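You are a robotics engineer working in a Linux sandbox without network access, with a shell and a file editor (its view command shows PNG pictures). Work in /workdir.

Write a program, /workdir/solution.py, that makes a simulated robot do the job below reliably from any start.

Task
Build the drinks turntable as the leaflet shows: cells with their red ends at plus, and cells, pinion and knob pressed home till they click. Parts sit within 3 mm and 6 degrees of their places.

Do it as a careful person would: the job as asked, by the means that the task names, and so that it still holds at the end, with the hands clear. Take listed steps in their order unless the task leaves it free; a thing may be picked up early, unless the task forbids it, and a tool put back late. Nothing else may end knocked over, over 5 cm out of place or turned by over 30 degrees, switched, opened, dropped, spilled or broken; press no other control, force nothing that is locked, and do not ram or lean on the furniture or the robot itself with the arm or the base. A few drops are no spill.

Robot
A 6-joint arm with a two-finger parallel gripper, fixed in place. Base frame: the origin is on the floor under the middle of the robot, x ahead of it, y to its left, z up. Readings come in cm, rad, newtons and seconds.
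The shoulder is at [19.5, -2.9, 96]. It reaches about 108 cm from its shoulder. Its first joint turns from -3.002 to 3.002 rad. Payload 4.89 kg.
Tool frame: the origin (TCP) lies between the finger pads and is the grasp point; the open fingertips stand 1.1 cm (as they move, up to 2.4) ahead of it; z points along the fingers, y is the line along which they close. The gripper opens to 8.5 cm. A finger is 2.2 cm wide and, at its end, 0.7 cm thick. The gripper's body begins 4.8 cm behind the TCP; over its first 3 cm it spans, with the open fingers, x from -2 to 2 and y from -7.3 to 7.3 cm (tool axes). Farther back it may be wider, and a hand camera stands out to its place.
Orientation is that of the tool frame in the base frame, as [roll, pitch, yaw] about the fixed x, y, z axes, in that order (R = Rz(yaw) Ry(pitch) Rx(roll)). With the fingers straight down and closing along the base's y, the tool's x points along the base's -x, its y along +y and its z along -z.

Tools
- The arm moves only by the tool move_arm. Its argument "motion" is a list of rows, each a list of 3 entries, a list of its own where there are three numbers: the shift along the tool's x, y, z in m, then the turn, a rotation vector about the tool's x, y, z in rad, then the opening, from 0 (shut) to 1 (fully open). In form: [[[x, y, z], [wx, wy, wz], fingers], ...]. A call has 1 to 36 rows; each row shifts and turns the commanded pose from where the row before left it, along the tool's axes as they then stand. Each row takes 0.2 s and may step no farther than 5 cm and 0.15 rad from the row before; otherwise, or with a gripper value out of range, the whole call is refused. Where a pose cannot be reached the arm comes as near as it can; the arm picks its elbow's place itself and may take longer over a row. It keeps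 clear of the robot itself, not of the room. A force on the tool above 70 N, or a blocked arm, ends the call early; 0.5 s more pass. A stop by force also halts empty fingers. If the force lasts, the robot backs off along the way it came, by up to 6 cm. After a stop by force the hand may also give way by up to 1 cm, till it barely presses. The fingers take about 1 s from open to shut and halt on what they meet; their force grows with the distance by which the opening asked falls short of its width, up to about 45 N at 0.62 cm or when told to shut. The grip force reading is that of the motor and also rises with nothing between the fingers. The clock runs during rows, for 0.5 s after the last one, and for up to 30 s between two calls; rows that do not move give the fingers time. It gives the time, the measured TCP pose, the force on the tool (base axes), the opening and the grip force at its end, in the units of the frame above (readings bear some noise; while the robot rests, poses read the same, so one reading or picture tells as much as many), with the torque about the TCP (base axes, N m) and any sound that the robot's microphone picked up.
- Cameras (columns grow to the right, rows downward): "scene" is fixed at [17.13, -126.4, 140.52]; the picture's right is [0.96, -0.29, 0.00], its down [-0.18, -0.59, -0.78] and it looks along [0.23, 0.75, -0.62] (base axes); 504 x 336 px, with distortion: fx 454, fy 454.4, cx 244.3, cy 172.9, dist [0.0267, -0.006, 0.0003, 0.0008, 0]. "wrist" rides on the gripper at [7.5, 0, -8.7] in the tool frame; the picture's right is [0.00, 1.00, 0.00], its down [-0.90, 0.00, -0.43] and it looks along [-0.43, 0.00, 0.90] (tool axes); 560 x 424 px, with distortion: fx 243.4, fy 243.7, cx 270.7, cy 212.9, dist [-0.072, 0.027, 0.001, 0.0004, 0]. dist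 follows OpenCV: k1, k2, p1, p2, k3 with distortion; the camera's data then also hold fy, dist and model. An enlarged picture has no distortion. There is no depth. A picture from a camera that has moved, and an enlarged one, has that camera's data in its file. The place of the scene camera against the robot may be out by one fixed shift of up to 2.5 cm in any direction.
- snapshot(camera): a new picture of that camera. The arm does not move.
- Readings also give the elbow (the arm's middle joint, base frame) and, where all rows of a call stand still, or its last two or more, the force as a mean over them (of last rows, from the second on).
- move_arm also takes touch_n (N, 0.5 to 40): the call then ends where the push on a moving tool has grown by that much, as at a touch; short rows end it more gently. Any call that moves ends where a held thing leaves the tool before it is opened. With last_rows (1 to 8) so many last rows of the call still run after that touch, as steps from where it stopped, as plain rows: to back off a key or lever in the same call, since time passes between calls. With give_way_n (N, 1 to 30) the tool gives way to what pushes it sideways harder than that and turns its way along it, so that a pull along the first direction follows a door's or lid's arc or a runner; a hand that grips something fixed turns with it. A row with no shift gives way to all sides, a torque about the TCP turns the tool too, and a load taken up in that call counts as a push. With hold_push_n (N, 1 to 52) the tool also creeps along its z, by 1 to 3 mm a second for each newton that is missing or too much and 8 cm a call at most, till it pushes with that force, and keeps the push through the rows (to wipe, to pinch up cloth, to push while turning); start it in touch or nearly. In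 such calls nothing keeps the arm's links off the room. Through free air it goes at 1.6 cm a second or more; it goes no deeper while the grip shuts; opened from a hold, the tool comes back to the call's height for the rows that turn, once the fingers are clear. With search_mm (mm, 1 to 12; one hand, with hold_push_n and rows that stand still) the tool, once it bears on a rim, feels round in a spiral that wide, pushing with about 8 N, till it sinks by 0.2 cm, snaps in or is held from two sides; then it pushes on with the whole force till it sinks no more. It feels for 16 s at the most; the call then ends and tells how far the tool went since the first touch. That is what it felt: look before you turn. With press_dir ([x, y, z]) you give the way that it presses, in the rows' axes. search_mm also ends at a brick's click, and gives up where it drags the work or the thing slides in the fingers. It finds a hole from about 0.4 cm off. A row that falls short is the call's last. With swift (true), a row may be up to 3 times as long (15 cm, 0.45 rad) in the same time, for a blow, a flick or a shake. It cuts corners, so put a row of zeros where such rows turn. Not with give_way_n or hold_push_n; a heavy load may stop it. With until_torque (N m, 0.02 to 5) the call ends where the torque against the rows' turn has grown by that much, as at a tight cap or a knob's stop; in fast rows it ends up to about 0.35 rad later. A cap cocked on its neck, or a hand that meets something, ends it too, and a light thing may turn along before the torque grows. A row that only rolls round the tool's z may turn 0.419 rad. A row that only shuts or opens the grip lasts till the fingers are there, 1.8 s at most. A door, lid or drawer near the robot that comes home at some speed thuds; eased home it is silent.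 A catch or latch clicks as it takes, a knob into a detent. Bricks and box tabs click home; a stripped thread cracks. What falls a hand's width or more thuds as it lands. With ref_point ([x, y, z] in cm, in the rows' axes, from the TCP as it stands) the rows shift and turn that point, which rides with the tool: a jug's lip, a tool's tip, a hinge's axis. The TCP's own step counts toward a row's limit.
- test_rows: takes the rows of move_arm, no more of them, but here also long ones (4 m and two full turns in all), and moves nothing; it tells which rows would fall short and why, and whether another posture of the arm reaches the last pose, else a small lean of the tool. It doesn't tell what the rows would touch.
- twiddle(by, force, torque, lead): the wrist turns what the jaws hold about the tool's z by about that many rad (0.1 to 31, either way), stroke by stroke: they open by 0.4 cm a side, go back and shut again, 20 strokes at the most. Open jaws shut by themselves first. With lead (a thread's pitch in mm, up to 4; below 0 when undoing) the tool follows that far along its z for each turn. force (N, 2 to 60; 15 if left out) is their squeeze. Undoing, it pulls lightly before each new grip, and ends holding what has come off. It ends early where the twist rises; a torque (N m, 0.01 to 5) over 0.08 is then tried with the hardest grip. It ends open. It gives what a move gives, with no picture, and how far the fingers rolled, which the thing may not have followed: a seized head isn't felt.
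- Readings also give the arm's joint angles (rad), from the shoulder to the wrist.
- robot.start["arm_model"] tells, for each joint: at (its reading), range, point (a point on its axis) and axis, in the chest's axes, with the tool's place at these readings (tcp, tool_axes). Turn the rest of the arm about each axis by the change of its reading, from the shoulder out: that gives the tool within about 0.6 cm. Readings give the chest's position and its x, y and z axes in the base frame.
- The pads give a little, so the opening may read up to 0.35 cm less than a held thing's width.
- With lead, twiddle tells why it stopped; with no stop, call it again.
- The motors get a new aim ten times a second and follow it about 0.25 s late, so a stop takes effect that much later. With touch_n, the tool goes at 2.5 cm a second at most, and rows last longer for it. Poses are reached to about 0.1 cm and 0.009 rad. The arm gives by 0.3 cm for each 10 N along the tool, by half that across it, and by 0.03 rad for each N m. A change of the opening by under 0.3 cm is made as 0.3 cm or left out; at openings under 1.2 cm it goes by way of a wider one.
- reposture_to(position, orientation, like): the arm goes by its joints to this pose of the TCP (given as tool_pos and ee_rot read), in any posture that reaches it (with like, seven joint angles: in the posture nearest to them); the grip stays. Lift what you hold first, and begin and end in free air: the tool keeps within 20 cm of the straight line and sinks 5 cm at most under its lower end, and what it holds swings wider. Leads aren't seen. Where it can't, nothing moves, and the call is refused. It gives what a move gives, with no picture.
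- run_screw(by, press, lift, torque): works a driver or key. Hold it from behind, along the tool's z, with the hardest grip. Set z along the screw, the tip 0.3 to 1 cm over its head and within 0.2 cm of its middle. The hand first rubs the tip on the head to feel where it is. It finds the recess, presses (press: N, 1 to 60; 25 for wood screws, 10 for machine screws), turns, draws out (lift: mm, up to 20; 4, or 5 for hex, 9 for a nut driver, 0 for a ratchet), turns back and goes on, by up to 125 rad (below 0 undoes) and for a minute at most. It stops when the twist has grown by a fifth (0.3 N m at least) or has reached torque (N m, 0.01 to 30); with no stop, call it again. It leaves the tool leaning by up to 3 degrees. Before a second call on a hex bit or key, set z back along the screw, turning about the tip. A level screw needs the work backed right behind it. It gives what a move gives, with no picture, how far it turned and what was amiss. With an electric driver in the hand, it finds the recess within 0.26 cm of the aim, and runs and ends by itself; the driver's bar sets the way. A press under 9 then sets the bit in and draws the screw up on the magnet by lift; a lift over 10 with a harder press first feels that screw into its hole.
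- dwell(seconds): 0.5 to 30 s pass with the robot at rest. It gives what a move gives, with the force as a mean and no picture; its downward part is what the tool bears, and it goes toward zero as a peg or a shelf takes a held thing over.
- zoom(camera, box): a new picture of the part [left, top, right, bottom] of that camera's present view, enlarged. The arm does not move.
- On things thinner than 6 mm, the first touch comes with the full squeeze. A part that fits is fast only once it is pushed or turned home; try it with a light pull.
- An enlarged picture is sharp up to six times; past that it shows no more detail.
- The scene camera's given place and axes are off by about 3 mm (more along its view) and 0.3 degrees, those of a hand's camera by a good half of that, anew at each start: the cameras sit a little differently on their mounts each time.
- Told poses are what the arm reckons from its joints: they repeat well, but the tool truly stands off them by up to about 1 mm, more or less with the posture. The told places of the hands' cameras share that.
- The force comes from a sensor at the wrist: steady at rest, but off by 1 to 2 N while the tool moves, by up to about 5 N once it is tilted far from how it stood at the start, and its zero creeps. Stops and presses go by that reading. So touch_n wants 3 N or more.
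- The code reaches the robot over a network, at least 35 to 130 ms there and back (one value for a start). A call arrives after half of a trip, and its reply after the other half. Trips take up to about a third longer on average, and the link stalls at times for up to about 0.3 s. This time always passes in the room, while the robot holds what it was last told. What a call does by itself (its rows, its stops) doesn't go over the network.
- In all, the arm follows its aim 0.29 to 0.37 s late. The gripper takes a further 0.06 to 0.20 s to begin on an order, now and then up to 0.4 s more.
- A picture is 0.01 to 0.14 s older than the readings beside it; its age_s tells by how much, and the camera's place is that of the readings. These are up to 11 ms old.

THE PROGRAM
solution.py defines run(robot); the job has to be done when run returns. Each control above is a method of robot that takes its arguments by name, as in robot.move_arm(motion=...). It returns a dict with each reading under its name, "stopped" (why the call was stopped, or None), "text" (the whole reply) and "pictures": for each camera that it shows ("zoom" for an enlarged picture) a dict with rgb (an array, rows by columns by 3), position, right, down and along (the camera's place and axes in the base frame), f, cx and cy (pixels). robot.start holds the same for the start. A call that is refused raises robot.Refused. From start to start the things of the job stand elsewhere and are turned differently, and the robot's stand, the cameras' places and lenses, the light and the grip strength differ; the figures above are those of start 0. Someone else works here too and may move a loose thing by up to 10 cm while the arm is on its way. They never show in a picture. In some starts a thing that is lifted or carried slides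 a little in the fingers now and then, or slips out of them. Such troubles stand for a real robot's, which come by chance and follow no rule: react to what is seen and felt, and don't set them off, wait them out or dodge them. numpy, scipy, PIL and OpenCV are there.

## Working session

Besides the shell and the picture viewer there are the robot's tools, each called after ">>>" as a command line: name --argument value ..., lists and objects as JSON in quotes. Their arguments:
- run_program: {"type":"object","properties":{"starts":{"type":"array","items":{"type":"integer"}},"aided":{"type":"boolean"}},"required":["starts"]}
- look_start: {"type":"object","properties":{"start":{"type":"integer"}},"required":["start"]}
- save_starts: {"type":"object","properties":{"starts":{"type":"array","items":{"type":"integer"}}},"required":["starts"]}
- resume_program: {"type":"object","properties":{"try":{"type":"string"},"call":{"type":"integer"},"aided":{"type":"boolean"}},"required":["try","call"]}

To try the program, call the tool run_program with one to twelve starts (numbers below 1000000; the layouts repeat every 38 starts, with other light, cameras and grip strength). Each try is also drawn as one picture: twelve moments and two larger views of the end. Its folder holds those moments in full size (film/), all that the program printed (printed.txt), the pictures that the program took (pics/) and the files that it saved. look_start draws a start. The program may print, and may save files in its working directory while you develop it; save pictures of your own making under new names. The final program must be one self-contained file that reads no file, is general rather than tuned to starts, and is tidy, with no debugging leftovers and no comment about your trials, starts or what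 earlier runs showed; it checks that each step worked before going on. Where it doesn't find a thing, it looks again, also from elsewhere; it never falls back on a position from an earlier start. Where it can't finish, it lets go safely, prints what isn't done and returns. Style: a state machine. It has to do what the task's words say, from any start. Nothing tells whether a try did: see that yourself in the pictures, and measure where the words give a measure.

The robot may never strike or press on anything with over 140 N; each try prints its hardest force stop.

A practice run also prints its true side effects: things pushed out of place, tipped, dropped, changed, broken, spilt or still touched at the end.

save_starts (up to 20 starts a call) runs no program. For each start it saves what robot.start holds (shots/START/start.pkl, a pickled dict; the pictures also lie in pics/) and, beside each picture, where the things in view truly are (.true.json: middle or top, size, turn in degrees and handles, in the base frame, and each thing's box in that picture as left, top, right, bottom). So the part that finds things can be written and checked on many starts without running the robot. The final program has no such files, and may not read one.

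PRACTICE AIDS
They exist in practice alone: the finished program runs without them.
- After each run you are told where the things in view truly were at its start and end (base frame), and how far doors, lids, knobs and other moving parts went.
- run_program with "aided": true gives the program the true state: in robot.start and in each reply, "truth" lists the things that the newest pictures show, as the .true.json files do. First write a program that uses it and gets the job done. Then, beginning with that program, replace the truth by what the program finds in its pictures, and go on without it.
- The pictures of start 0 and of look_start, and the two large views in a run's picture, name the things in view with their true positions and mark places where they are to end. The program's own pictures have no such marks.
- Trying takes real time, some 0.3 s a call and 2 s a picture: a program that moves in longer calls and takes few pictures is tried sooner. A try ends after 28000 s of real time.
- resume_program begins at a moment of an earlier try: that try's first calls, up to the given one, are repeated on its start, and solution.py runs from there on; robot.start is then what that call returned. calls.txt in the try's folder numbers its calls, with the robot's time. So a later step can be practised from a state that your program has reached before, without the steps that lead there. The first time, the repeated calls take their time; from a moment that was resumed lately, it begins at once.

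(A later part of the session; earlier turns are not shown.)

```bash
cd /workdir && cat src/i_parts.py src/k_pilot.py
```

```text
# ---------------------------------------------------------------- the kinds of part and their seats

LEANS = (0, 0.1, -0.1, 0.2, -0.2)
PITCHES = (0, 0.15, -0.15, 0.3, -0.3, 0.5, -0.5, 0.7, 0.9)
SEAT_TOLERANCE = 0.33
TILT_TOLERANCE = np.radians(6)


@dataclass
class Grasp:
    """A tool pose at which to shut the fingers, the part's width there and the room left beside it."""

    tool: Pose
    width: float
    room: float = 1.3

    @property
    def opening(self):
        return self.width + self.room

    def holds(self, opening):
        """Whether fingers that have shut to this opening have the part between them."""
        return self.width - min(0.45, 0.6 * self.width) < opening < self.width + 0.3


def pinch(tips, axes, width):
    """The grasp whose shut fingertips come to a point."""
    return Grasp(Pose(tips - axes[:, 2] * tip_reach(width), axes), width)


@dataclass(eq=False)
class Kind:
    """A kind of part.

    width: its thickness between the fingers. tips: where on it the fingertips go.
    entry: how far above its seat it first meets the base. catch: from how far above
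    its seat it may need a push. clicks: whether it has to be pressed home.
    pace: cm a row while it is carried. hover: how far above its entry it is carried to.
    rooms: the gaps that the open fingers may leave beside it. tilts: how it may lie after a fall.
    """

    name: str
    shape: Shape
    scorer: object
    width: float
    tips: float
    entry: float
    catch: float = 0.3
    clicks: bool = False

    pace = 3.0
    hover = 1.0
    rooms = (1.3, 0.7)
    tilts = (0, 0.4, 0.8)

    def resting(self, ground, axis):
        """The pose in which the part, with its axis so, rests over a point of the ground."""
        pose = along_axis(np.zeros(3), axis)
        middle, lowest = pose(self.shape.middle), pose(self.shape.points)[:, 2].min()
        return pose.shifted(ground - [middle[0], middle[1], lowest])

    def likeliest(self, ground, views):
        """A first guess at the pose of a part that the views show at a point of the ground."""
        return self.guesses(ground)[0]

    def misfit(self, axis):
        """How far an axis is from the way the part should lie to be taken to its seat."""
        return angle_between(axis, self.righted(axis))

    def odd_guesses(self, ground):
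        """Poses in which the part may have come to rest after a fall."""
        usual = self.guesses(ground)[0].axis
        slants = [angle_between(usual, UP) + tilt for tilt in self.tilts]
        return [self.resting(ground, np.cos(slant) * UP + np.sin(slant) * level(heading))
                for slant in slants for heading in headings(1 + int(24 * abs(np.sin(slant))))]

    def sections(self):
        """The places on its axis at which the part is at its widest."""
        return [self.shape.teeth[3] / 2 if self.shape.teeth else self.shape.middle[2]]

    def spans(self, part):
        """The level lines (middle, direction, width) across the part's widest section, or end to end."""
        shape, sideways = self.shape, level(heading_of(part.axis) + np.pi / 2)
        spans = [(part([0, 0, section]), turn(spin * part.axis) @ sideways, 2 * shape.radius)
                 for spin, section in itertools.product(headings(24), self.sections())]
        spans += [(part(shape.middle), side * part.axis, shape.top - shape.bottom) for side in (1, -1)]
        return [span for span in spans if abs(span[1][2]) < 0.27]

    def rough_grasps(self, part):
        """Pinches on the part however it lies, if need be by the pads' corners: enough to lay it down anew."""
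        ground = part(self.shape.points)[:, 2].min()
        for (centre, y, width), pitch in itertools.product(self.spans(part), PITCHES):
            axes = hand_down(heading_of(y) + np.pi / 2) @ turn([-np.arcsin(y[2]), 0, 0]) @ turn([0, pitch, 0])
            corner = FINGER_HALF_WIDTH * abs(axes[2, 0]) + (width / 2 + 1.4) * abs(y[2])
            for offset in (0, 0.35, 0.7):
                middle = centre + offset * np.sign(axes[2, 0]) * axes[:, 0]
                past = min(0.5, (middle[2] - ground - corner - 0.15) / abs(axes[2, 2]))
                if past > 0.2:
                    yield pinch(middle + past * axes[:, 2], axes, width)
                    break

    def laying_axes(self, held, hand, heading):
        """The tool axes with which the hand lays the held part down most nearly as it should lie."""
        options = []
        for pitch in PITCHES:
            axes = hand_down(heading, pitch)
            axis = axes @ held.axis
            axes = turn(swing(axis, self.righted(axis)) * min(1, 0.15 / (self.misfit(axis) + 1e-9))) @ axes
            if hand.hang(axes) < -np.min(held(self.shape.points) @ axes[2]):
                options.append(axes)
        return min(options, key=lambda axes: self.misfit(axes @ held.axis), default=None)

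    def aligned(self, axes, held, seat):
        """The tool pose, with axes near the given ones, that puts the held part in the seat."""
        axis = axes @ held.axis
        axes = turn(swing(axis, seat.axis * np.sign(axis @ seat.axis))) @ axes
        return Pose(seat.p - axes @ held.p, axes)

    def held_by(self, tool, part):
        """The part's pose in the hand once the fingers have shut."""
        return tool.inverse() @ part

    def pads(self, tool):
        return tool([0, 0, tip_reach(self.width) - 0.5])

    def fit_tilted(self, views, pose):
        pose = fit_shape(views[:1], self.shape, pose, STANDING, 0.25).pose
        return fit_shape(views, self.shape, pose, tilting(pose), 0.5)

    def fit_in_hand(self, view, pose):
        fit = fit_shape([view], self.shape, pose, SHIFTING_FREELY, 0.2)
        tilted = fit_shape([view], self.shape, fit.pose, freedoms(np.eye(3), [view.tool.R[:, 1]]), 0.1)
        return tilted if tilted.support > fit.support + 0.1 else fit

    def right_way_round(self, view, pose):
        return True


class Standing(Kind):
    """Stands on its foot and goes onto an upright shaft."""

    tilts = (0, 0.3, 0.6, 1.0, 1.57, 2.1, 2.7, np.pi)

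    def guesses(self, ground):
        teeth = self.shape.teeth
        return [flat_pose(ground, spin) for spin in (headings(4) / teeth[0] if teeth else [0])]

    def righted(self, axis):
        return UP

    def grasps(self, part, pitches=LEANS):
        """The grasps with which the part could be seated."""
        if self.misfit(part.axis) < 0.6:
            for heading, pitch in itertools.product(headings(24), pitches):
                tips = part.p + part.axis * (self.tips + FINGER_HALF_WIDTH * abs(pitch))
                yield pinch(tips, turn(swing(UP, part.axis)) @ hand_down(heading, pitch), self.width)

    def rough_grasps(self, part):
        return itertools.chain(self.grasps(part, (0.3, -0.3, 0.45, -0.45)), super().rough_grasps(part))

    def places(self, held, seat):
        """The tool poses that put the held part in the seat."""
        return [self.aligned(hand_down(heading), held, seat) for heading in headings(24)]


class Capped(Standing):
    """A knob, whose ends differ only by the bore in its foot."""

    hover = 3.5

    def right_way_round(self, view, pose):
        eye = pose.inverse()(view.camera.p)
        if eye[2] < self.shape.top + 0.2 * np.linalg.norm(eye):
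            return True
        rings = np.array([[radius * level(h) + self.shape.top * UP for h in headings(12)] for radius in (0.2, 0.6)])
        middle, round_it = view.colours(pose(rings))[..., 0]
        return np.quantile(middle, 0.3) > np.median(round_it) - 0.3


class Rimmed(Standing):
    """A wide dish that is pinched by its rim, with one fingertip down on its floor. Its far side may sag."""

    pace = 1.5
    hover = 5.5
    rooms = (1.0,)
    tilts = (0, 0.28)

    def grasps(self, part):
        radius, upright = self.shape.radius - self.width / 2, turn(swing(UP, part.axis))
        for heading, side, lean in itertools.product(headings(36), (1, -1), np.arange(0, 0.2, 0.03)):
            axes = turn(lean * level(heading + np.pi / 2)) @ hand_down(heading + side * np.pi / 2)
            yield pinch(part.p + upright @ (radius * level(heading) + self.tips * UP), upright @ axes, self.width)

    def rough_grasps(self, part):
        return []

    def held_by(self, tool, part):
        pads = self.pads(tool)
        sag = 0.035 * unit(np.cross(UP, part.p - pads))
        return tool.inverse() @ part.turned(swing(part.axis, -tool.axis) + sag, pads)

    def fit_tilted(self, views, pose):
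        """Follows the mat's dark edge first."""
        reaches = views[0].scale_at(pose.p) * np.array([1.5, 1.5, 1.0, 1.0, 0.6, 0.35, 0.2])
        for some in (views[:1], views):
            pose = fit_outline(some, self.shape.mat_outline, pose, tilting(pose), reaches, contrast=0.12).pose
        return fit_shape(views, self.shape, pose, tilting(pose), 0.15)

    def fit_in_hand(self, view, pose):
        """Follows the mat's dark edge first, with the dish hinged between the fingers."""
        shape, pads, (x, y, z) = self.shape, self.pads(view.tool), view.tool.R.T
        hinge, fits = x * np.sign(np.cross(UP, pose.p - pads) @ x), []
        for sag in (0, 0.03, -0.03, 0.08, 0.14, -0.08, 0.2, 0.26, -0.14, 0.32, 0.4, 0.48):
            guess = pose.turned(sag * hinge, pads)
            for shifts, turns, reaches in (([], [x, z], [12, 6]), ([z], [x, y, z], [6, 3])):
                free = freedoms(shifts, turns, guess.p - pads)
                guess = fit_outline([view], shape.mat_outline, guess, free, reaches, contrast=0.06).pose
            fits.append(fit_outline([view], shape.outline, guess, freedoms(np.eye(3), [x, y]), [3, 3, 2, 2]))
            if len(fits) >= 3 and best_fit(fits).support > 0.72:
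                break
        return best_fit(fits)


class Lying(Kind):
    """Lies on its side and is pinched across its middle."""

    offsets = (0, 0.35, -0.35)
    directions = (1, -1)

    def guesses(self, ground):
        return [self.resting(ground + 0.3 * UP, level(heading))
                for heading in headings(48)[:48 // len(self.directions)]]

    def righted(self, axis):
        return level(heading_of(axis))

    def grasps(self, part):
        for side, roll, pitch, offset in itertools.product((1, -1), LEANS, LEANS, self.offsets):
            x = side * part.axis
            axes = hand_down(heading_of(x), np.arcsin(x[2])) @ turn([roll, 0, 0]) @ turn([0, pitch, 0])
            yield pinch(part.p + offset * part.axis + self.tips * axes[:, 2], axes, self.width)

    def places(self, held, seat):
        side = np.sign(held.axis[0])
        return [self.aligned(hand_down(heading_of(side * direction * seat.axis)), held, seat)
                .turned(roll * seat.axis, seat.p) for direction in self.directions for roll in LEANS]


class Polarised(Lying):
    """A cell, which goes in only one way round."""

    offsets = (0,)
    directions = (1,)
    tilts = (0, 0.3, -0.3, 0.6, -0.6)

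    def likeliest(self, ground, views):
        return max(self.guesses(ground), key=lambda pose: sum(max(redness_ahead(v, pose), 0) for v in views))

    def sections(self):
        return [0, 0.7, -0.7, 1.4, -1.4, 2.1, -2.1, 2.7, -2.7]

    def right_way_round(self, view, pose):
        return redness_ahead(view, pose) > 0.05


CELL = Polarised('cell', CELL_SHAPE, TableMap.cell, width=1.45, tips=0.45, entry=1.35, catch=0.85, clicks=True)
PINION = Standing('pinion', PINION_SHAPE, TableMap.pinion, width=1.4, tips=1.0, entry=1.2, catch=0.45, clicks=True)
BLUE_GEAR = Standing('blue gear', BLUE_SHAPE, TableMap.blue_gear, width=1.5, tips=1.0, entry=1.4)
LARGE_GEAR = Standing('large gear', LARGE_SHAPE, TableMap.large_gear, width=2.0, tips=1.1, entry=1.95)
ROLLER = Lying('roller', ROLLER_SHAPE, TableMap.roller, width=2.1, tips=0.55, entry=1.55)
PLATTER = Rimmed('platter', PLATTER_SHAPE, TableMap.platter, width=0.34, tips=2.0, entry=1.8, catch=0.35)
KNOB = Capped('knob', KNOB_SHAPE, TableMap.knob, width=2.4, tips=0.6, entry=1.1, catch=0.45, clicks=True)
KINDS = (CELL, PINION, BLUE_GEAR, LARGE_GEAR, ROLLER, PLATTER, KNOB)


@dataclass(eq=False)
class Step:
    """One part to be fitted. The seat, and the pose in which it was seen there, are in the base's frame."""

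    kind: Kind
    seat: Pose
    seen: Pose = None
    clicked: bool = False
    setbacks: int = 0

    def fits(self, pose, lift=0.0):
        """Whether a part at this pose sits in the seat, or up to lift cm above it."""
        middle = self.kind.shape.middle
        miss = pose(middle) - self.seat(middle)
        miss[2] -= np.clip(miss[2], 0, lift)
        tilt = angle_between(pose.axis, self.seat.axis)
        return np.linalg.norm(miss) < SEAT_TOLERANCE and tilt < TILT_TOLERANCE + lift / 3


def leaflet_steps():
    cells = [Step(CELL, along_axis([0, y, 1.05], [1, 0, 0])) for y in (4.7, -4.7)]
    gears = [Step(kind, Pose([x, 0, 0])) for kind, x in ((PINION, 6.0), (BLUE_GEAR, 3.5), (LARGE_GEAR, 0))]
    rollers = [Step(ROLLER, along_axis(6.8 * level(h) + 1.6 * UP, level(h))) for h in headings(4) + np.pi / 4]
    return cells + gears + rollers + [Step(PLATTER, Pose([0, 0, 1.0])), Step(KNOB, Pose(KNOB_SEAT))]


def meshing_turn(gear, pose, mate, mate_pose):
    """The least turn about the upright that brings a gear's teeth between those of its mate."""
    line = heading_of(pose.p - mate_pose.p)
    phase = (mate_pose.heading - line) * mate.teeth[0] + (pose.heading - line - np.pi) * gear.teeth[0]
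    return wrap(np.pi - phase) / gear.teeth[0]
# ---------------------------------------------------------------- choosing where the hand goes

CARRY_HEIGHT = 6.0


def least(options):
    """Of (cost, choice) pairs the cheapest; (inf, None) where none will do."""
    return min((option for option in options if option[0] < np.inf), key=lambda option: option[0],
               default=(np.inf, None))


class Pilot:
    """Chooses grasps and places, and takes the hand there clear of what is on the table."""

    def __init__(self, arm, eyes, bench):
        self.arm, self.eyes, self.bench = arm, eyes, bench
        self.kinematics = arm.kinematics

    def hand(self):
        """The hand as it is now, or as wide as it is about to be."""
        if self.bench.held is None:
            return Hand(max(self.arm.opening, self.arm.width))
        return Hand(self.arm.opening, (self.bench.target.kind.shape, self.bench.held))

    def travel(self, goal):
        """Goes up, across and down to the goal, as high as it takes to keep clear."""
        start, hand, things = self.arm.aim, self.hand(), self.bench.things()
        hang = max(hand.hang(start.R), hand.hang(goal.R))
        for z in max(start.p[2], goal.p[2], self.bench.table + CARRY_HEIGHT + hang) + np.arange(0, 30, 1.5):
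            way = self.kinematics.line(start.at_height(z), goal.at_height(z), 3)
            if all(hand.clearance(things, pose) > 0.8 for pose in way):
                break
        pace = self.bench.target.kind.pace if hand.load else 4.0
        self.arm.move(start.at_height(z), goal.at_height(z), goal, step=pace)

    def look_from(self, target, distance, swivel=0.0, slant=0.0, aside=FREE_SIGHT):
        """Brings the camera to see the target, from the asked side or the nearest one with room."""
        if self.bench.held is None:
            self.arm.width = FULL_OPENING
        hand, things = self.hand(), self.bench.things()
        for farther, round_by in itertools.product((0, 5, 10, 20), (0, 0.7, -0.7, 1.4, -1.4)):
            pose = self.eyes.viewpoint(target, distance + farther, swivel + round_by, slant, aside)
            if self.kinematics.can_reach(pose) and hand.clearance(things, pose) > 1.5:
                return self.travel(pose)
        raise Setback('there is no room to look from')

    def strain(self, things, hand, tool, height):
        """How awkward a tool pose is that the hand comes down to from a height; inf if it won't do."""
        if not (self.kinematics.can_reach(tool) and self.kinematics.can_reach(tool.shifted(height * UP), 0.6)):
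            return np.inf
        lean = angle_between(tool.axis, -UP)
        room = min(hand.clearance(things, tool.shifted(z * UP)) for z in ((0, 1.2, 2.4) if lean > 0.25 else (0,)))
        roll = self.kinematics.solve(tool)[2]
        return np.inf if room < 0 else 2 * max(0.0, 1 - room / 0.6) ** 2 + 6 * lean + 0.03 * roll ** 2

    def turning(self, start, goal):
        return abs(self.kinematics.split(goal)[1] - self.kinematics.split(start)[1])

    def best_place(self, kind, held, seat, start):
        """The least awkward tool pose (strain, pose) that seats a part held so, coming from start."""
        hand, things = Hand(kind.width + 0.8), self.bench.things()
        return least((self.strain(things, hand, place, kind.entry + 1)
                      + 0.2 / kind.pace * self.turning(start, place), place) for place in kind.places(held, seat))

    def easiest(self, grasps, sequel):
        """The grasp on the target with the least strain, counting what its sequel costs; or None."""
        kind, things = self.bench.target.kind, self.bench.things()
        ground = self.bench.target.pose(kind.shape.points)[:, 2].min()
        hands, options = functools.cache(Hand), []
        for grasp, room in itertools.product(grasps, kind.rooms):
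            grasp = Grasp(grasp.tool, grasp.width, room)
            hand = hands(grasp.opening)
            if grasp.tool.p[2] - hand.hang(grasp.tool.R) > ground:
                options.append((self.strain(things, hand, grasp.tool, 0) + 0.3 * (room < 1), grasp))
        best = (np.inf, None)
        for strain, grasp in sorted(options, key=lambda option: option[0]):
            if strain >= best[0] - 0.1:
                break
            held = kind.held_by(grasp.tool, self.bench.target.pose)
            best = least([best, (strain + sequel(grasp, held), grasp)])
        log('grasp', round(best[0], 2), best[1] and (best[1].tool.p.round(1), best[1].tool.axis.round(2), best[1].opening))
        return best[1]

    def grasp_for_seat(self, seat):
        """The grasp with which the target is both taken and seated most easily, or None."""
        kind = self.bench.target.kind
        return self.easiest(kind.grasps(self.bench.target.pose),
                            lambda grasp, held: self.best_place(kind, held, seat, grasp.tool)[0])

    def grasp_for_table(self):
        """A grasp with which the target can at least be laid down better than it lies, or None."""
        kind, part = self.bench.target.kind, self.bench.target.pose

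        def misfit(grasp, held):
            axes = kind.laying_axes(held, Hand(grasp.opening), 0)
            return np.inf if axes is None else 12 * max(0.0, kind.misfit(axes @ held.axis) - 0.25)

        return self.easiest(itertools.chain(kind.grasps(part), kind.rough_grasps(part)), misfit)

    def best_rest(self):
        """A tool pose that lays the held part on a free place near the base, or None. Uses that place up."""
        bench, kind, held = self.bench, self.bench.target.kind, self.bench.held
        hand, things = Hand(self.arm.opening + 1.3), bench.things()
        load = self.hand()
        attitudes = [kind.laying_axes(held, hand, heading) for heading in headings(12)]

        def appeal(place):
            point, room = place
            return min(room - kind.shape.size, 5) - 0.06 * flat_distance(point, self.arm.aim.p)

        def is_handy(place):
            inward = self.kinematics.towards_robot(place[0])
            upright = Pose(place[0] + kind.shape.radius * level(inward) + 4 * UP, hand_down(inward))
            return self.kinematics.can_reach(upright, 3) and not bench.is_shut_off(place[0])

        bench.free = sorted(filter(is_handy, bench.free), key=appeal)
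        for index, (point, _) in list(enumerate(bench.free))[:-13:-1]:
            tools = []
            for axes in (axes for axes in attitudes if axes is not None):
                middle, points = axes @ held(kind.shape.middle), held(kind.shape.points) @ axes.T
                tools.append(Pose(point - [middle[0], middle[1], points[:, 2].min()], axes))
            _, tool = least((self.strain(things, hand, tool, 3) + 0.1 * self.turning(self.arm.aim, tool), tool)
                            for tool in tools if load.clearance(things, tool) > 0.5)
            if tool:
                del bench.free[index]
                return tool
        return None

    def best_press(self, top):
        """The tool pose that sets the shut fingertips on a point, or None."""
        hand, things = Hand(0), self.bench.things()
        tools = [pinch(top, hand_down(heading, pitch), 0).tool
                 for heading, pitch in itertools.product(headings(24), LEANS)]
        return least((self.strain(things, hand, tool, 3) + 0.1 * self.turning(self.arm.aim, tool), tool)
                     for tool in tools)[1]
```

```bash
cd /workdir && cat src/l_lookout.py src/b_arm.py
```

```text
# ---------------------------------------------------------------- finding and measuring by sight

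GOOD_FIT = 0.55
SURE_FIT = 0.7
CLOSE_FIT = 0.8
SURVEY_RADIUS = 46.0


def fit_loose(views, kind, guesses):
    """The best fit of a loose part near one of the guesses. With two views its tilt is fitted too."""
    shape, single = kind.shape, len(views) == 1
    slid = (pose for pose in slide_outline(views[0], shape.outline if single else shape.plain_outline, guesses, 1.0)
            if kind.right_way_round(views[0], pose))
    if single:
        starts = list(itertools.islice(slid, 3))
        starts += [fit_shape(views, shape, pose, SHIFTING, 0.25).pose for pose in starts[:1]]
        fits = [fit_shape(views, shape, pose, STANDING, 0.25) for pose in starts]
    else:
        fits = [kind.fit_tilted(views, pose) for pose in itertools.islice(slid, 7)]
    fits = sorted((fit for fit in fits if fit.count), key=lambda fit: -fit.support)[:len(views)]
    fits = [refit_shape(views, shape, fit, STANDING if single else tilting(fit.pose)) for fit in fits]
    return best_fit(fit for fit in fits if kind.right_way_round(views[0], fit.pose))


class Lookout:
    """Takes the hand's camera to the base and the parts and keeps the bench up to date."""

    def __init__(self, robot, pilot):
        self.robot, self.pilot = robot, pilot
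        self.arm, self.eyes, self.bench = pilot.arm, pilot.eyes, pilot.bench
        self.target_view = None

    # ------------------------------------------------------------ the base

    def sight_marks(self, swivel=0.0, slant=0.0):
        """Looks at the deck and renews the base's pose. Gives the view, or None without the marks."""
        base = self.bench.base
        self.pilot.look_from(base.p, 23, swivel, slant)
        view = self.eyes.enlarged(base.p, 7.8)
        fit = fit_marks(view, base)
        log('marks', round(fit.support, 2), fit.count, (fit.pose.p - base.p).round(2))
        if fit.support < SURE_FIT or fit.count < 50:
            return None
        self.bench.base = fit.pose
        return view

    def sight_tab(self):
        """Renews the base's pose from its tab. Tells whether it was seen."""
        tab = self.bench.base(KNOB_SEAT)
        self.pilot.look_from(tab, 24, aside=0.05)
        fit = fit_tab(self.eyes.enlarged(tab, 4.5), self.bench.base)
        if fit.support > 0.6:
            self.bench.base = fit.pose
        return fit.support > 0.6

    def sight_base(self):
        """Renews the base's pose from what of it should show. Tells whether it was seen."""
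        bench = self.bench
        if not bench.wanted(PLATTER):
            return self.sight_tab()
        maybe_covered = bench.astray and bench.target is not None and bench.target.kind is PLATTER
        return self.sight_marks() is not None or (maybe_covered and self.sight_tab())

    def outlines_of_base(self, place, distance, slant=0.0):
        """Looks at a place and gives the poses near it in which the base's outline shows."""
        self.pilot.look_from(place, distance, slant=slant)
        view = self.eyes.whole()
        for rough in base_candidates(view, grid(place, 22, 0.4).reshape(-1, 3), 0.4)[:2]:
            fit = fit_outline([view], base_silhouette, rough, SLIDING, [6, 4, 2, 2])
            log('outline', fit.pose.p.round(1), round(fit.support, 2))
            if fit.support > 0.4:
                yield fit.pose

    def base_guesses(self):
        """Where the base was, then where it shows from afar: the scene camera's way first, then all round."""
        if self.bench.base is not None:
            yield self.bench.base.p
        origin = self.arm.kinematics.origin * [1, 1, 0] + (self.bench.table + DECK_HEIGHT) * UP
        middle = heading_of(np.array(self.robot.start['tool_pos']) - origin)
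        centres = grid(origin, 100, 1.0).reshape(-1, 3)
        distances = np.linalg.norm(centres - origin, axis=1)
        centres = centres[(np.abs(distances - 72) < 28) & ((centres - origin) @ level(middle) > 0.3 * distances)]
        scene = View(self.robot.snapshot(camera='scene')['pictures']['scene'])
        bearings = [heading_of(pose.p - origin) for pose in base_candidates(scene, centres, 1.0)[:2]]
        for bearing in bearings + [middle + offset for offset in (0, 0.45, -0.45, 0.9, -0.9)]:
            if abs(wrap(bearing)) < 1.6:
                yield from (pose.p for pose in self.outlines_of_base(origin + 75 * level(bearing), 48, 0.4))

    def find_base(self):
        """Looks in one place after another till the base is seen. Tells whether it was."""
        bench = self.bench
        for guess in self.base_guesses():
            for pose in self.outlines_of_base(guess, 40):
                known, bench.base = bench.base, pose
                if self.sight_base():
                    return True
                bench.base = known
        return False

    def calibrate(self):
        """Learns the camera's true seat from views of the deck. Tells whether they agree."""
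        sightings = []
        for swivel, slant in ((0, 0), (0, 0.5), (2.1, 0), (-2.1, 0), (0, -0.25)):
            view = self.sight_marks(swivel, slant)
            if view is None:
                return False
            sightings.append((view, self.bench.base))
        self.bench.base, miss = self.eyes.calibrate(sightings)
        log('calibrated', self.bench.base.p.round(2), np.degrees(self.bench.base.heading).round(1), self.eyes.seat.p.round(2), round(miss, 2))
        return miss < 1.0

    def confirm_base(self, step):
        """With a part over its seat, sharpens the base's pose. Tells whether it is where it was."""
        base = self.bench.base
        if step.kind is KNOB:
            view = self.eyes.enlarged(base(step.seat.p) + UP, 2.0)
            fit = refit_knob_shaft(view, base)
        else:
            view = self.eyes.enlarged(base(step.seat.p), 8.0)
            fit = refit_marks(view, base)
        log('confirm', (fit.pose.p - base.p).round(3), round(fit.support, 2), fit.count)
        keep('confirm', step.kind.name, view, fit.pose)
        if fit.support > SURE_FIT:
            self.bench.base = fit.pose
        return fit.support > SURE_FIT

    # ------------------------------------------------------------ the loose parts

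    def station(self, place, swivel):
        """Takes three pictures from high over a place, to see what stands up there. Gives two of them."""
        inward = self.arm.kinematics.towards_robot(place) + swivel
        views = []
        for shift in (np.zeros(3), 5 * level(inward + np.pi / 2), 5 * level(inward)):
            self.pilot.look_from(place + shift, 45, swivel, aside=0.25)
            views.append(self.eyes.whole())
        self.bench.stations.append((place, views[0], raised_points(views[0], views[1:], self.bench.table)))
        return views[:2]

    def survey(self, attempt):
        """Maps the table round the base; each attempt looks from elsewhere and farther out."""
        bench = self.bench
        centre = bench.base.p - DECK_HEIGHT * UP
        inward = level(self.arm.kinematics.towards_robot(centre))
        bench.stations, bench.tried = [], []
        views = [view for along in np.array([-15, 2, 19]) + 9 * (attempt % 2)
                 for view in self.station(centre + along * inward, (0, 0.5, -0.5)[attempt % 3])]
        bench.note_fixtures()
        bench.note_free_places(bench.note_parts(views, centre, SURVEY_RADIUS + 4 * min(attempt, 4)))
        log('survey', len(bench.leaflets), len(bench.free), [(s.kind.name, round(s.score, 2)) for s in bench.loose if s.score > 0.45])
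        keep('survey', '', views, [s[2] for s in bench.stations], bench.base)

    def look_round(self, point, swivel):
        """Maps the table round a point."""
        place = np.r_[point[:2], self.bench.table]
        views = self.station(place, swivel)
        self.bench.note_fixtures()
        self.bench.note_parts(views, place, 24)
        log('round', place.round(1), [(l.frame.p[:2].round(1).tolist(), round(np.degrees(l.frame.heading))) for l in self.bench.leaflets], [(s.kind.name, round(s.score, 2)) for s in self.bench.loose if s.score > 0.45])
        keep('round', '', views, self.bench.stations[-1][2], self.bench.base, self.bench.fixtures)

    def identify(self, spot, swivel):
        """Looks closely at a spot. Makes the part there the target and tells whether there is one."""
        bench, kind, shape = self.bench, spot.kind, spot.kind.shape
        distance = max(21, 3.1 * shape.radius)
        self.pilot.look_from(spot.middle, distance, swivel, aside=0.1)
        bench.note_parts([self.eyes.whole()], spot.middle, shape.size + 15)
        anew = [other for other in bench.spots_of(kind) if other is not spot and other.is_at(spot, 2.0)]
        spot = next(iter(anew), spot)
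        ground = bench.ground(spot.middle)
        views = [self.eyes.enlarged(spot.middle, shape.size + 1.3)]
        fit = fit_loose(views, kind, kind.guesses(ground))
        log('identify', kind.name, spot.middle.round(1), round(spot.score, 2), len(anew), fit.pose and fit.pose.p.round(2), round(fit.support, 2), fit.count)
        if fit.support < SURE_FIT and (anew or fit.support >= GOOD_FIT):
            self.pilot.look_from(spot.middle, distance, swivel, slant=0.45, aside=0.1)
            views.append(self.eyes.enlarged(spot.middle, shape.size + 1.3))
            fit = fit_loose(views, kind, kind.odd_guesses(ground))
            log('!! odd', kind.name, fit.pose and (fit.pose.p.round(2), fit.pose.axis.round(2)), round(fit.support, 2), fit.count)
        keep('identify', kind.name, views, fit.pose, ground)
        if fit.support < GOOD_FIT or bench.is_fitted(kind, fit.pose(shape.middle)):
            return False
        if fit.support < CLOSE_FIT and (kind.misfit(fit.pose.axis) > 0.2 or bench.on_base(spot.middle)):
            return False
        sight = fit.pose.p - views[0].camera.p
        sunk = max(0.0, bench.table - fit.pose(shape.points)[:, 2].min())
        bench.note_target(Spot(kind, fit.pose.shifted(sunk * sight / sight[2]), 1.0))
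        self.target_view = views[0]
        return True

    def measure_from_above(self):
        """With the open fingers over the target, sharpens its pose. Tells whether it is still there."""
        spot = self.bench.target
        shape, rough = spot.kind.shape, spot.pose
        view = self.eyes.whole() if spot.kind is PLATTER else self.eyes.enlarged(spot.middle, shape.size + 0.8)
        turns = across(rough.axis) if angle_between(rough.axis, UP) > 0.001 else []
        guess = rough.towards(fit_shape([view], shape, rough, freedoms(np.eye(3)[:2], turns), 0.35).pose, 0.5)
        views, free = [self.target_view, view], freedoms(np.eye(3), turns)
        sight = unit(self.target_view.camera.p - rough.p)
        fit = fit_shape(views, shape, guess, free, 0.3)
        for lift in (0, -0.25, 0.25, -0.5, 0.5):
            if fit.support < 0.85:
                fit = best_fit([fit, fit_shape(views, shape, rough.shifted(lift * sight), free, 0.15)])
        last = fit_shape([view], shape, fit.pose, SHIFTING, 0.1)
        log('hover', last.pose.p.round(2), round(last.support, 2), fit.pose.p.round(2), fit.pose.axis.round(3), round(fit.support, 2))
        keep('hover', spot.kind.name, [self.target_view, view], fit.pose)
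        if fit.support < GOOD_FIT or last.support < 0.45:
            return False
        spot.pose = fit.pose
        return True

    def measure_in_hand(self):
        """Renews the part's pose in the fingers, in which it may have slid."""
        kind, held = self.bench.target.kind, self.bench.held
        middle = (self.arm.pose @ held)(kind.shape.middle)
        view = self.eyes.whole() if kind is PLATTER else self.eyes.enlarged(middle, kind.shape.size + 0.6)
        expected, (_, y, z) = view.tool @ held, view.tool.R.T
        fit = Fit(expected, 0.0, 0)
        for pitch, slide in itertools.product((0, 0.15, -0.15, 0.3, -0.3), (0, 0.3, 0.6, -0.3)):
            guess = expected.turned(pitch * y, kind.pads(view.tool)).shifted(slide * z)
            fit = best_fit([fit, kind.fit_in_hand(view, guess)])
            if fit.support > SURE_FIT:
                break
        log('in hand', (view.tool.inverse() @ fit.pose).p.round(3), (view.tool.inverse() @ fit.pose).axis.round(3), 'was', held.p.round(3), round(fit.support, 2), fit.count)
        keep('hand', kind.name, view, fit.pose, expected)
        if fit.support < 0.45:
            raise Setback('it does not show in the fingers as it should')
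        self.bench.held = view.tool.inverse() @ fit.pose

    # ------------------------------------------------------------ the fitted parts

    def seat_view(self, step, base):
        """A picture of a step's seat, with its poses in the base's frame."""
        shape = step.kind.shape
        return self.eyes.enlarged(base(step.seat(shape.middle)), shape.size + 0.6).seen_from(base)

    def seat_views(self, steps):
        """For each of the steps, pictures of its seat; None where the deck is not where it was."""
        bench, kind = self.bench, steps[0].kind
        if kind in (PLATTER, KNOB):
            self.sight_tab()
            middle = bench.base(steps[0].seat(kind.shape.middle))
            self.pilot.look_from(middle, max(23, 3.2 * kind.shape.radius), aside=0.1)
            return [[self.seat_view(steps[0], bench.base)]]
        if self.sight_marks() is None:
            return None
        from_above = [self.seat_view(step, bench.base) for step in steps]
        self.pilot.look_from(bench.base.p, 23, slant=0.35)
        fit = refit_marks(self.eyes.enlarged(bench.base.p, 7.8), bench.base)
        log('slanted', (fit.pose.p - bench.base.p).round(2), round(fit.support, 2))
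        base = fit.pose if fit.support > 0.4 else bench.base
        return [[view, self.seat_view(step, base)] for step, view in zip(steps, from_above)]


def pose_at_seat(step, views):
    """The pose, in the base's frame, in which the views show a step's part at its seat, or None."""
    kind, free = step.kind, tilting(step.seat)
    lifts = (0, 0.7 * kind.catch) if kind.clicks else (0,)
    starts = [step.seat.shifted(lift * UP) for lift in lifts]
    shifted = best_fit(fit_shape(views, kind.shape, start, SHIFTING_FREELY, 0.25) for start in starts)
    fit = best_fit(fit_shape(views, kind.shape, start, free, slack)
                   for start, slack in ((shifted.pose, 0.15), (starts[-1], 0.25)))
    log('seated', kind.name, fit.pose.p.round(2), 'miss %.2f tilt %.1f' % (np.linalg.norm(fit.pose(kind.shape.middle) - step.seat(kind.shape.middle)), np.degrees(angle_between(fit.pose.axis, step.seat.axis))), round(fit.support, 2), fit.count)
    keep('seated', kind.name, views, fit.pose, step.seat)
    return fit.pose if fit.support > SURE_FIT and kind.right_way_round(views[0], fit.pose) else None
# ---------------------------------------------------------------- the arm

FULL_OPENING = 8.5
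FINGER_HALF_WIDTH = 1.1
LEAST_STRETCH = 23.0
MOST_BACK_LEAN = 0.24


def tip_reach(opening):
    """How far the fingertips stand ahead of the TCP at this opening."""
    return float(np.interp(opening, [0, 1.2, 2.4, 3.5, 5.0, 7.0, 8.5],
                           [2.41, 2.44, 2.39, 2.30, 2.09, 1.63, 1.08]))


def hand_boxes(opening):
    """The low and the high corners, in tool axes, of boxes round the gripper and its fingers."""
    tip, gap = tip_reach(opening), opening / 2
    boxes = [([-3.8, -7.3, -16], [3.8, 7.3, -7.8]), ([-2, -7.3, -7.8], [2, 7.3, -4.8])]
    for x, inner, outer, front, back in ((FINGER_HALF_WIDTH + 0.03, -0.01, 0.8, 0.03, -3.9),
                                         (0.8, 0.7, 1.7, -0.9, -3.9), (2, 0.3, 3.2, -3.7, -7.4)):
        for side in (1, -1):
            y = sorted([side * (gap + inner), side * (gap + outer)])
            boxes.append(([-x, y[0], tip + back], [x, y[1], tip + front]))
    return np.array(boxes, float)


class Kinematics:
    """Tells which tool poses the arm can take with its wrist pointing down."""

    def __init__(self, start):
        model = start['arm_model']
        point, axis = np.array(model['point']), np.array(model['axis'])
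        tool_z = np.array(model['tool_axes'][2])

        def in_plane(v):
            return np.linalg.norm(v - axis[1] * (v @ axis[1]))

        upper_arm, self.forearm = in_plane(point[3] - point[1]), in_plane(point[4] - point[3])
        self.origin = point[0] + start['chest position']
        self.span = upper_arm + self.forearm
        self.rearmost_elbow = upper_arm * np.array([-np.sin(MOST_BACK_LEAN), np.cos(MOST_BACK_LEAN)])
        self.side = (point[5] - point[0]) @ axis[1]
        self.wrist = abs((point[6] - point[5]) @ axis[5])
        self.hand = (np.array(model['tcp']) - point[5]) @ tool_z
        self.roll_limit = model['range'][6][1]

    def solve(self, pose):
        """How far the wrist could still go (in, out), the heading of the arm's plane, the last joint's angle."""
        centre = pose.p - self.hand * pose.axis - self.origin
        radius = max(np.hypot(*centre[:2]), self.side + 1)
        plane = heading_of(centre) - np.arcsin(self.side / radius)
        inward = unit(np.cross(level(plane + np.pi / 2), pose.axis))
        wrist = np.array([level(plane), UP]) @ (centre + self.wrist * inward)
        stretch, from_elbow = np.linalg.norm([wrist, wrist - self.rearmost_elbow], axis=1)
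        x = pose.R[:, 0]
        roll = np.arctan2(np.cross(inward, x) @ pose.axis, inward @ x)
        return (min(stretch - LEAST_STRETCH, from_elbow - self.forearm), self.span - stretch), plane, roll

    def can_reach(self, pose, spare=1.0):
        leeway, _, roll = self.solve(pose)
        return min(leeway) > spare and abs(roll) < self.roll_limit - spare / 4

    def towards_robot(self, point):
        """The heading at which the last joint stands in the middle of its range."""
        return self.solve(Pose(point, hand_down(0)))[1] + np.pi

    def leaned(self, pose, pivot, spare):
        """The pose, leaned about the pivot just enough for the arm to stretch to it."""
        (inward, outward), plane, _ = self.solve(pose)
        axis = level(plane + np.pi / 2) * np.sign(outward - inward)
        for lean in np.arange(0, 0.9, 0.01):
            tried = pose.turned(lean * axis, pivot)
            if min(self.solve(tried)[0]) > spare:
                break
        return tried

    def split(self, pose):
        """A tool's axes as a lean and a heading that is unwrapped like the last joint."""
        lean = swing(-UP, pose.axis)
        heading = heading_of(turn(-lean) @ pose.R[:, 0])
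        _, plane, roll = self.solve(pose)
        middle = plane + np.pi - roll
        return lean, middle + wrap(heading - middle)

    def line(self, start, goal, step=4.0):
        """Poses on the straight line from start to goal that the arm can take."""
        lean0, heading0 = self.split(start)
        lean1, heading1 = self.split(goal)
        angle = abs(heading1 - heading0) + np.linalg.norm(lean1 - lean0)
        count = int(np.ceil(max(np.linalg.norm(goal.p - start.p), 30 * angle, 1e-6) / step))
        poses = [Pose(start.p + t * (goal.p - start.p),
                      turn(lean0 + t * (lean1 - lean0)) @ hand_down(heading0 + t * (heading1 - heading0)))
                 for t in np.arange(1, count + 1) / count]
        return [self.leaned(pose, pose.p, 0.5) for pose in poses]


class Arm:
    """Moves the tool to poses in the base frame and keeps the latest readings.

    aim is the pose that the robot was last told to take, width the opening asked of it.
    bumps counts the moves that ran into something.
    """

    def __init__(self, robot):
        self.robot = robot
        self.kinematics = Kinematics(robot.start)
        self.reading = robot.start
        self.aim = self.pose
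        self.width = FULL_OPENING
        self.clicks = 0
        self.bumps = 0

    @property
    def pose(self):
        axes = Rotation.from_euler('xyz', self.reading['ee_rot']).as_matrix()
        return Pose(self.reading['tool_pos'], axes)

    @property
    def force(self):
        return np.array(self.reading['contact_force'], float)

    @property
    def opening(self):
        return self.reading['opening']

    def follow(self, poses, touch=None):
        """Sends the poses as rows. Tells whether the tool was held up, as by a touch of so many newtons."""
        if not all(self.kinematics.can_reach(pose, 0.1) for pose in poses):
            raise Setback('the way leads out of the arm\'s reach')
        way = [self.aim]
        for pose in poses:
            last = way[-1]
            count = 1 + int(max(np.linalg.norm(pose.p - last.p) / 4.9, last.angle_to(pose) / 0.145))
            way += [last.towards(pose, k / count) for k in range(1, count + 1)]
        fingers = float(np.clip(self.width / FULL_OPENING, 0, 1))
        for first in range(0, len(way) - 1, 36):
            part = way[first:first + 37]
            steps = [a.inverse() @ b for a, b in zip(part, part[1:])]
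            rows = [[(s.p / 100).tolist(), rotvec_of(s.R).tolist(), fingers] for s in steps]
            self.reading = self.robot.move_arm(motion=rows, **({'touch_n': touch} if touch else {}))
            self.aim = part[-1]
            self.clicks += sum(line.startswith('heard') and ('snap' in line or 'click' in line)
                               for line in self.reading['text'].splitlines())
            give = 1 + 0.07 * np.linalg.norm(self.force)
            astray = np.linalg.norm(self.pose.p - self.aim.p) > give or self.pose.angle_to(self.aim) > 0.05 * give
            if self.reading['stopped'] or astray:
                self.aim = self.pose
                if 'left the tool' in self.reading['text']:
                    raise Setback('it has slipped out of the fingers')
                return True
        return False

    def move(self, *goals, step=4.0):
        """Moves through free air and comes to rest; after a bump, always slowly and by touch."""
        poses = [self.aim]
        for goal in goals:
            poses += self.kinematics.line(poses[-1], goal, step)
        if self.follow(poses[1:] + [poses[-1]] * 2, 20 if self.bumps else None):
            self.bumps += bool(self.reading['stopped'])
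            here = self.pose
            reached = np.argmin([np.linalg.norm(pose.p - here.p) + 20 * pose.angle_to(here) for pose in poses])
            self.follow([poses[max(reached - 1, 0)]] * 2)
            raise Setback('the hand was held up on its way')
        self.aim = self.aim.towards(self.pose, 0.3)

    def rise(self, height, step=1.5):
        self.move(self.aim.shifted(height * UP), step=step)

    def nudge(self, shift, spin=(0, 0, 0)):
        if self.follow([Pose(self.aim.p + shift, turn(spin) @ self.aim.R)] * 2):
            raise Setback('the hand did not get where it was sent')

    def close_in(self, goal, start, stop):
        """Comes down from start to stop cm over the goal, steering out what the joints lag by."""
        for turn_no, height in enumerate([*np.linspace(start, stop, 4), stop, stop, stop]):
            miss = goal.p + height * UP - self.pose.p
            if turn_no >= 4 and np.hypot(*miss[:2]) < 0.06:
                break
            self.nudge(miss * [0.8, 0.8, 1], 0.5 * rotvec_of(goal.R @ self.pose.R.T))

    def feel_down(self, depth, touch=4.0):
        """Goes down slowly by depth or till the tool meets something; tells whether it did."""
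        count = int(depth / 0.22) + 1
        return self.follow([self.aim.shifted(-depth * k / count * UP) for k in range(1, count + 1)], touch)

    def set_fingers(self, width):
        self.width = width
        self.follow([self.aim] * 2)

    def push_down(self, floor, limit):
        """Lowers the tool in small steps, giving way to side forces, till it pushes with limit(gap).

        floor: the tool's height with the part home. Returns the gap that is left to it.
        """
        zero = self.force
        for _ in range(60):
            gap, push = self.pose.p[2] - floor, self.force - zero
            if abs(push).max() > 2: log('   gap %.2f' % gap, push.round(1), self.clicks)
            if push[2] > limit(gap) or gap < -0.35:
                break
            side = np.sign(push[:2]) * np.maximum(np.abs(push[:2]) - 1, 0)
            self.nudge(np.r_[np.clip(0.012 * side, -0.06, 0.06), -0.18 if push[2] < 14 else -0.25])
        if push[2] > 3:
            self.nudge((self.pose.p[2] - self.aim.p[2]) * UP)
        return gap
```

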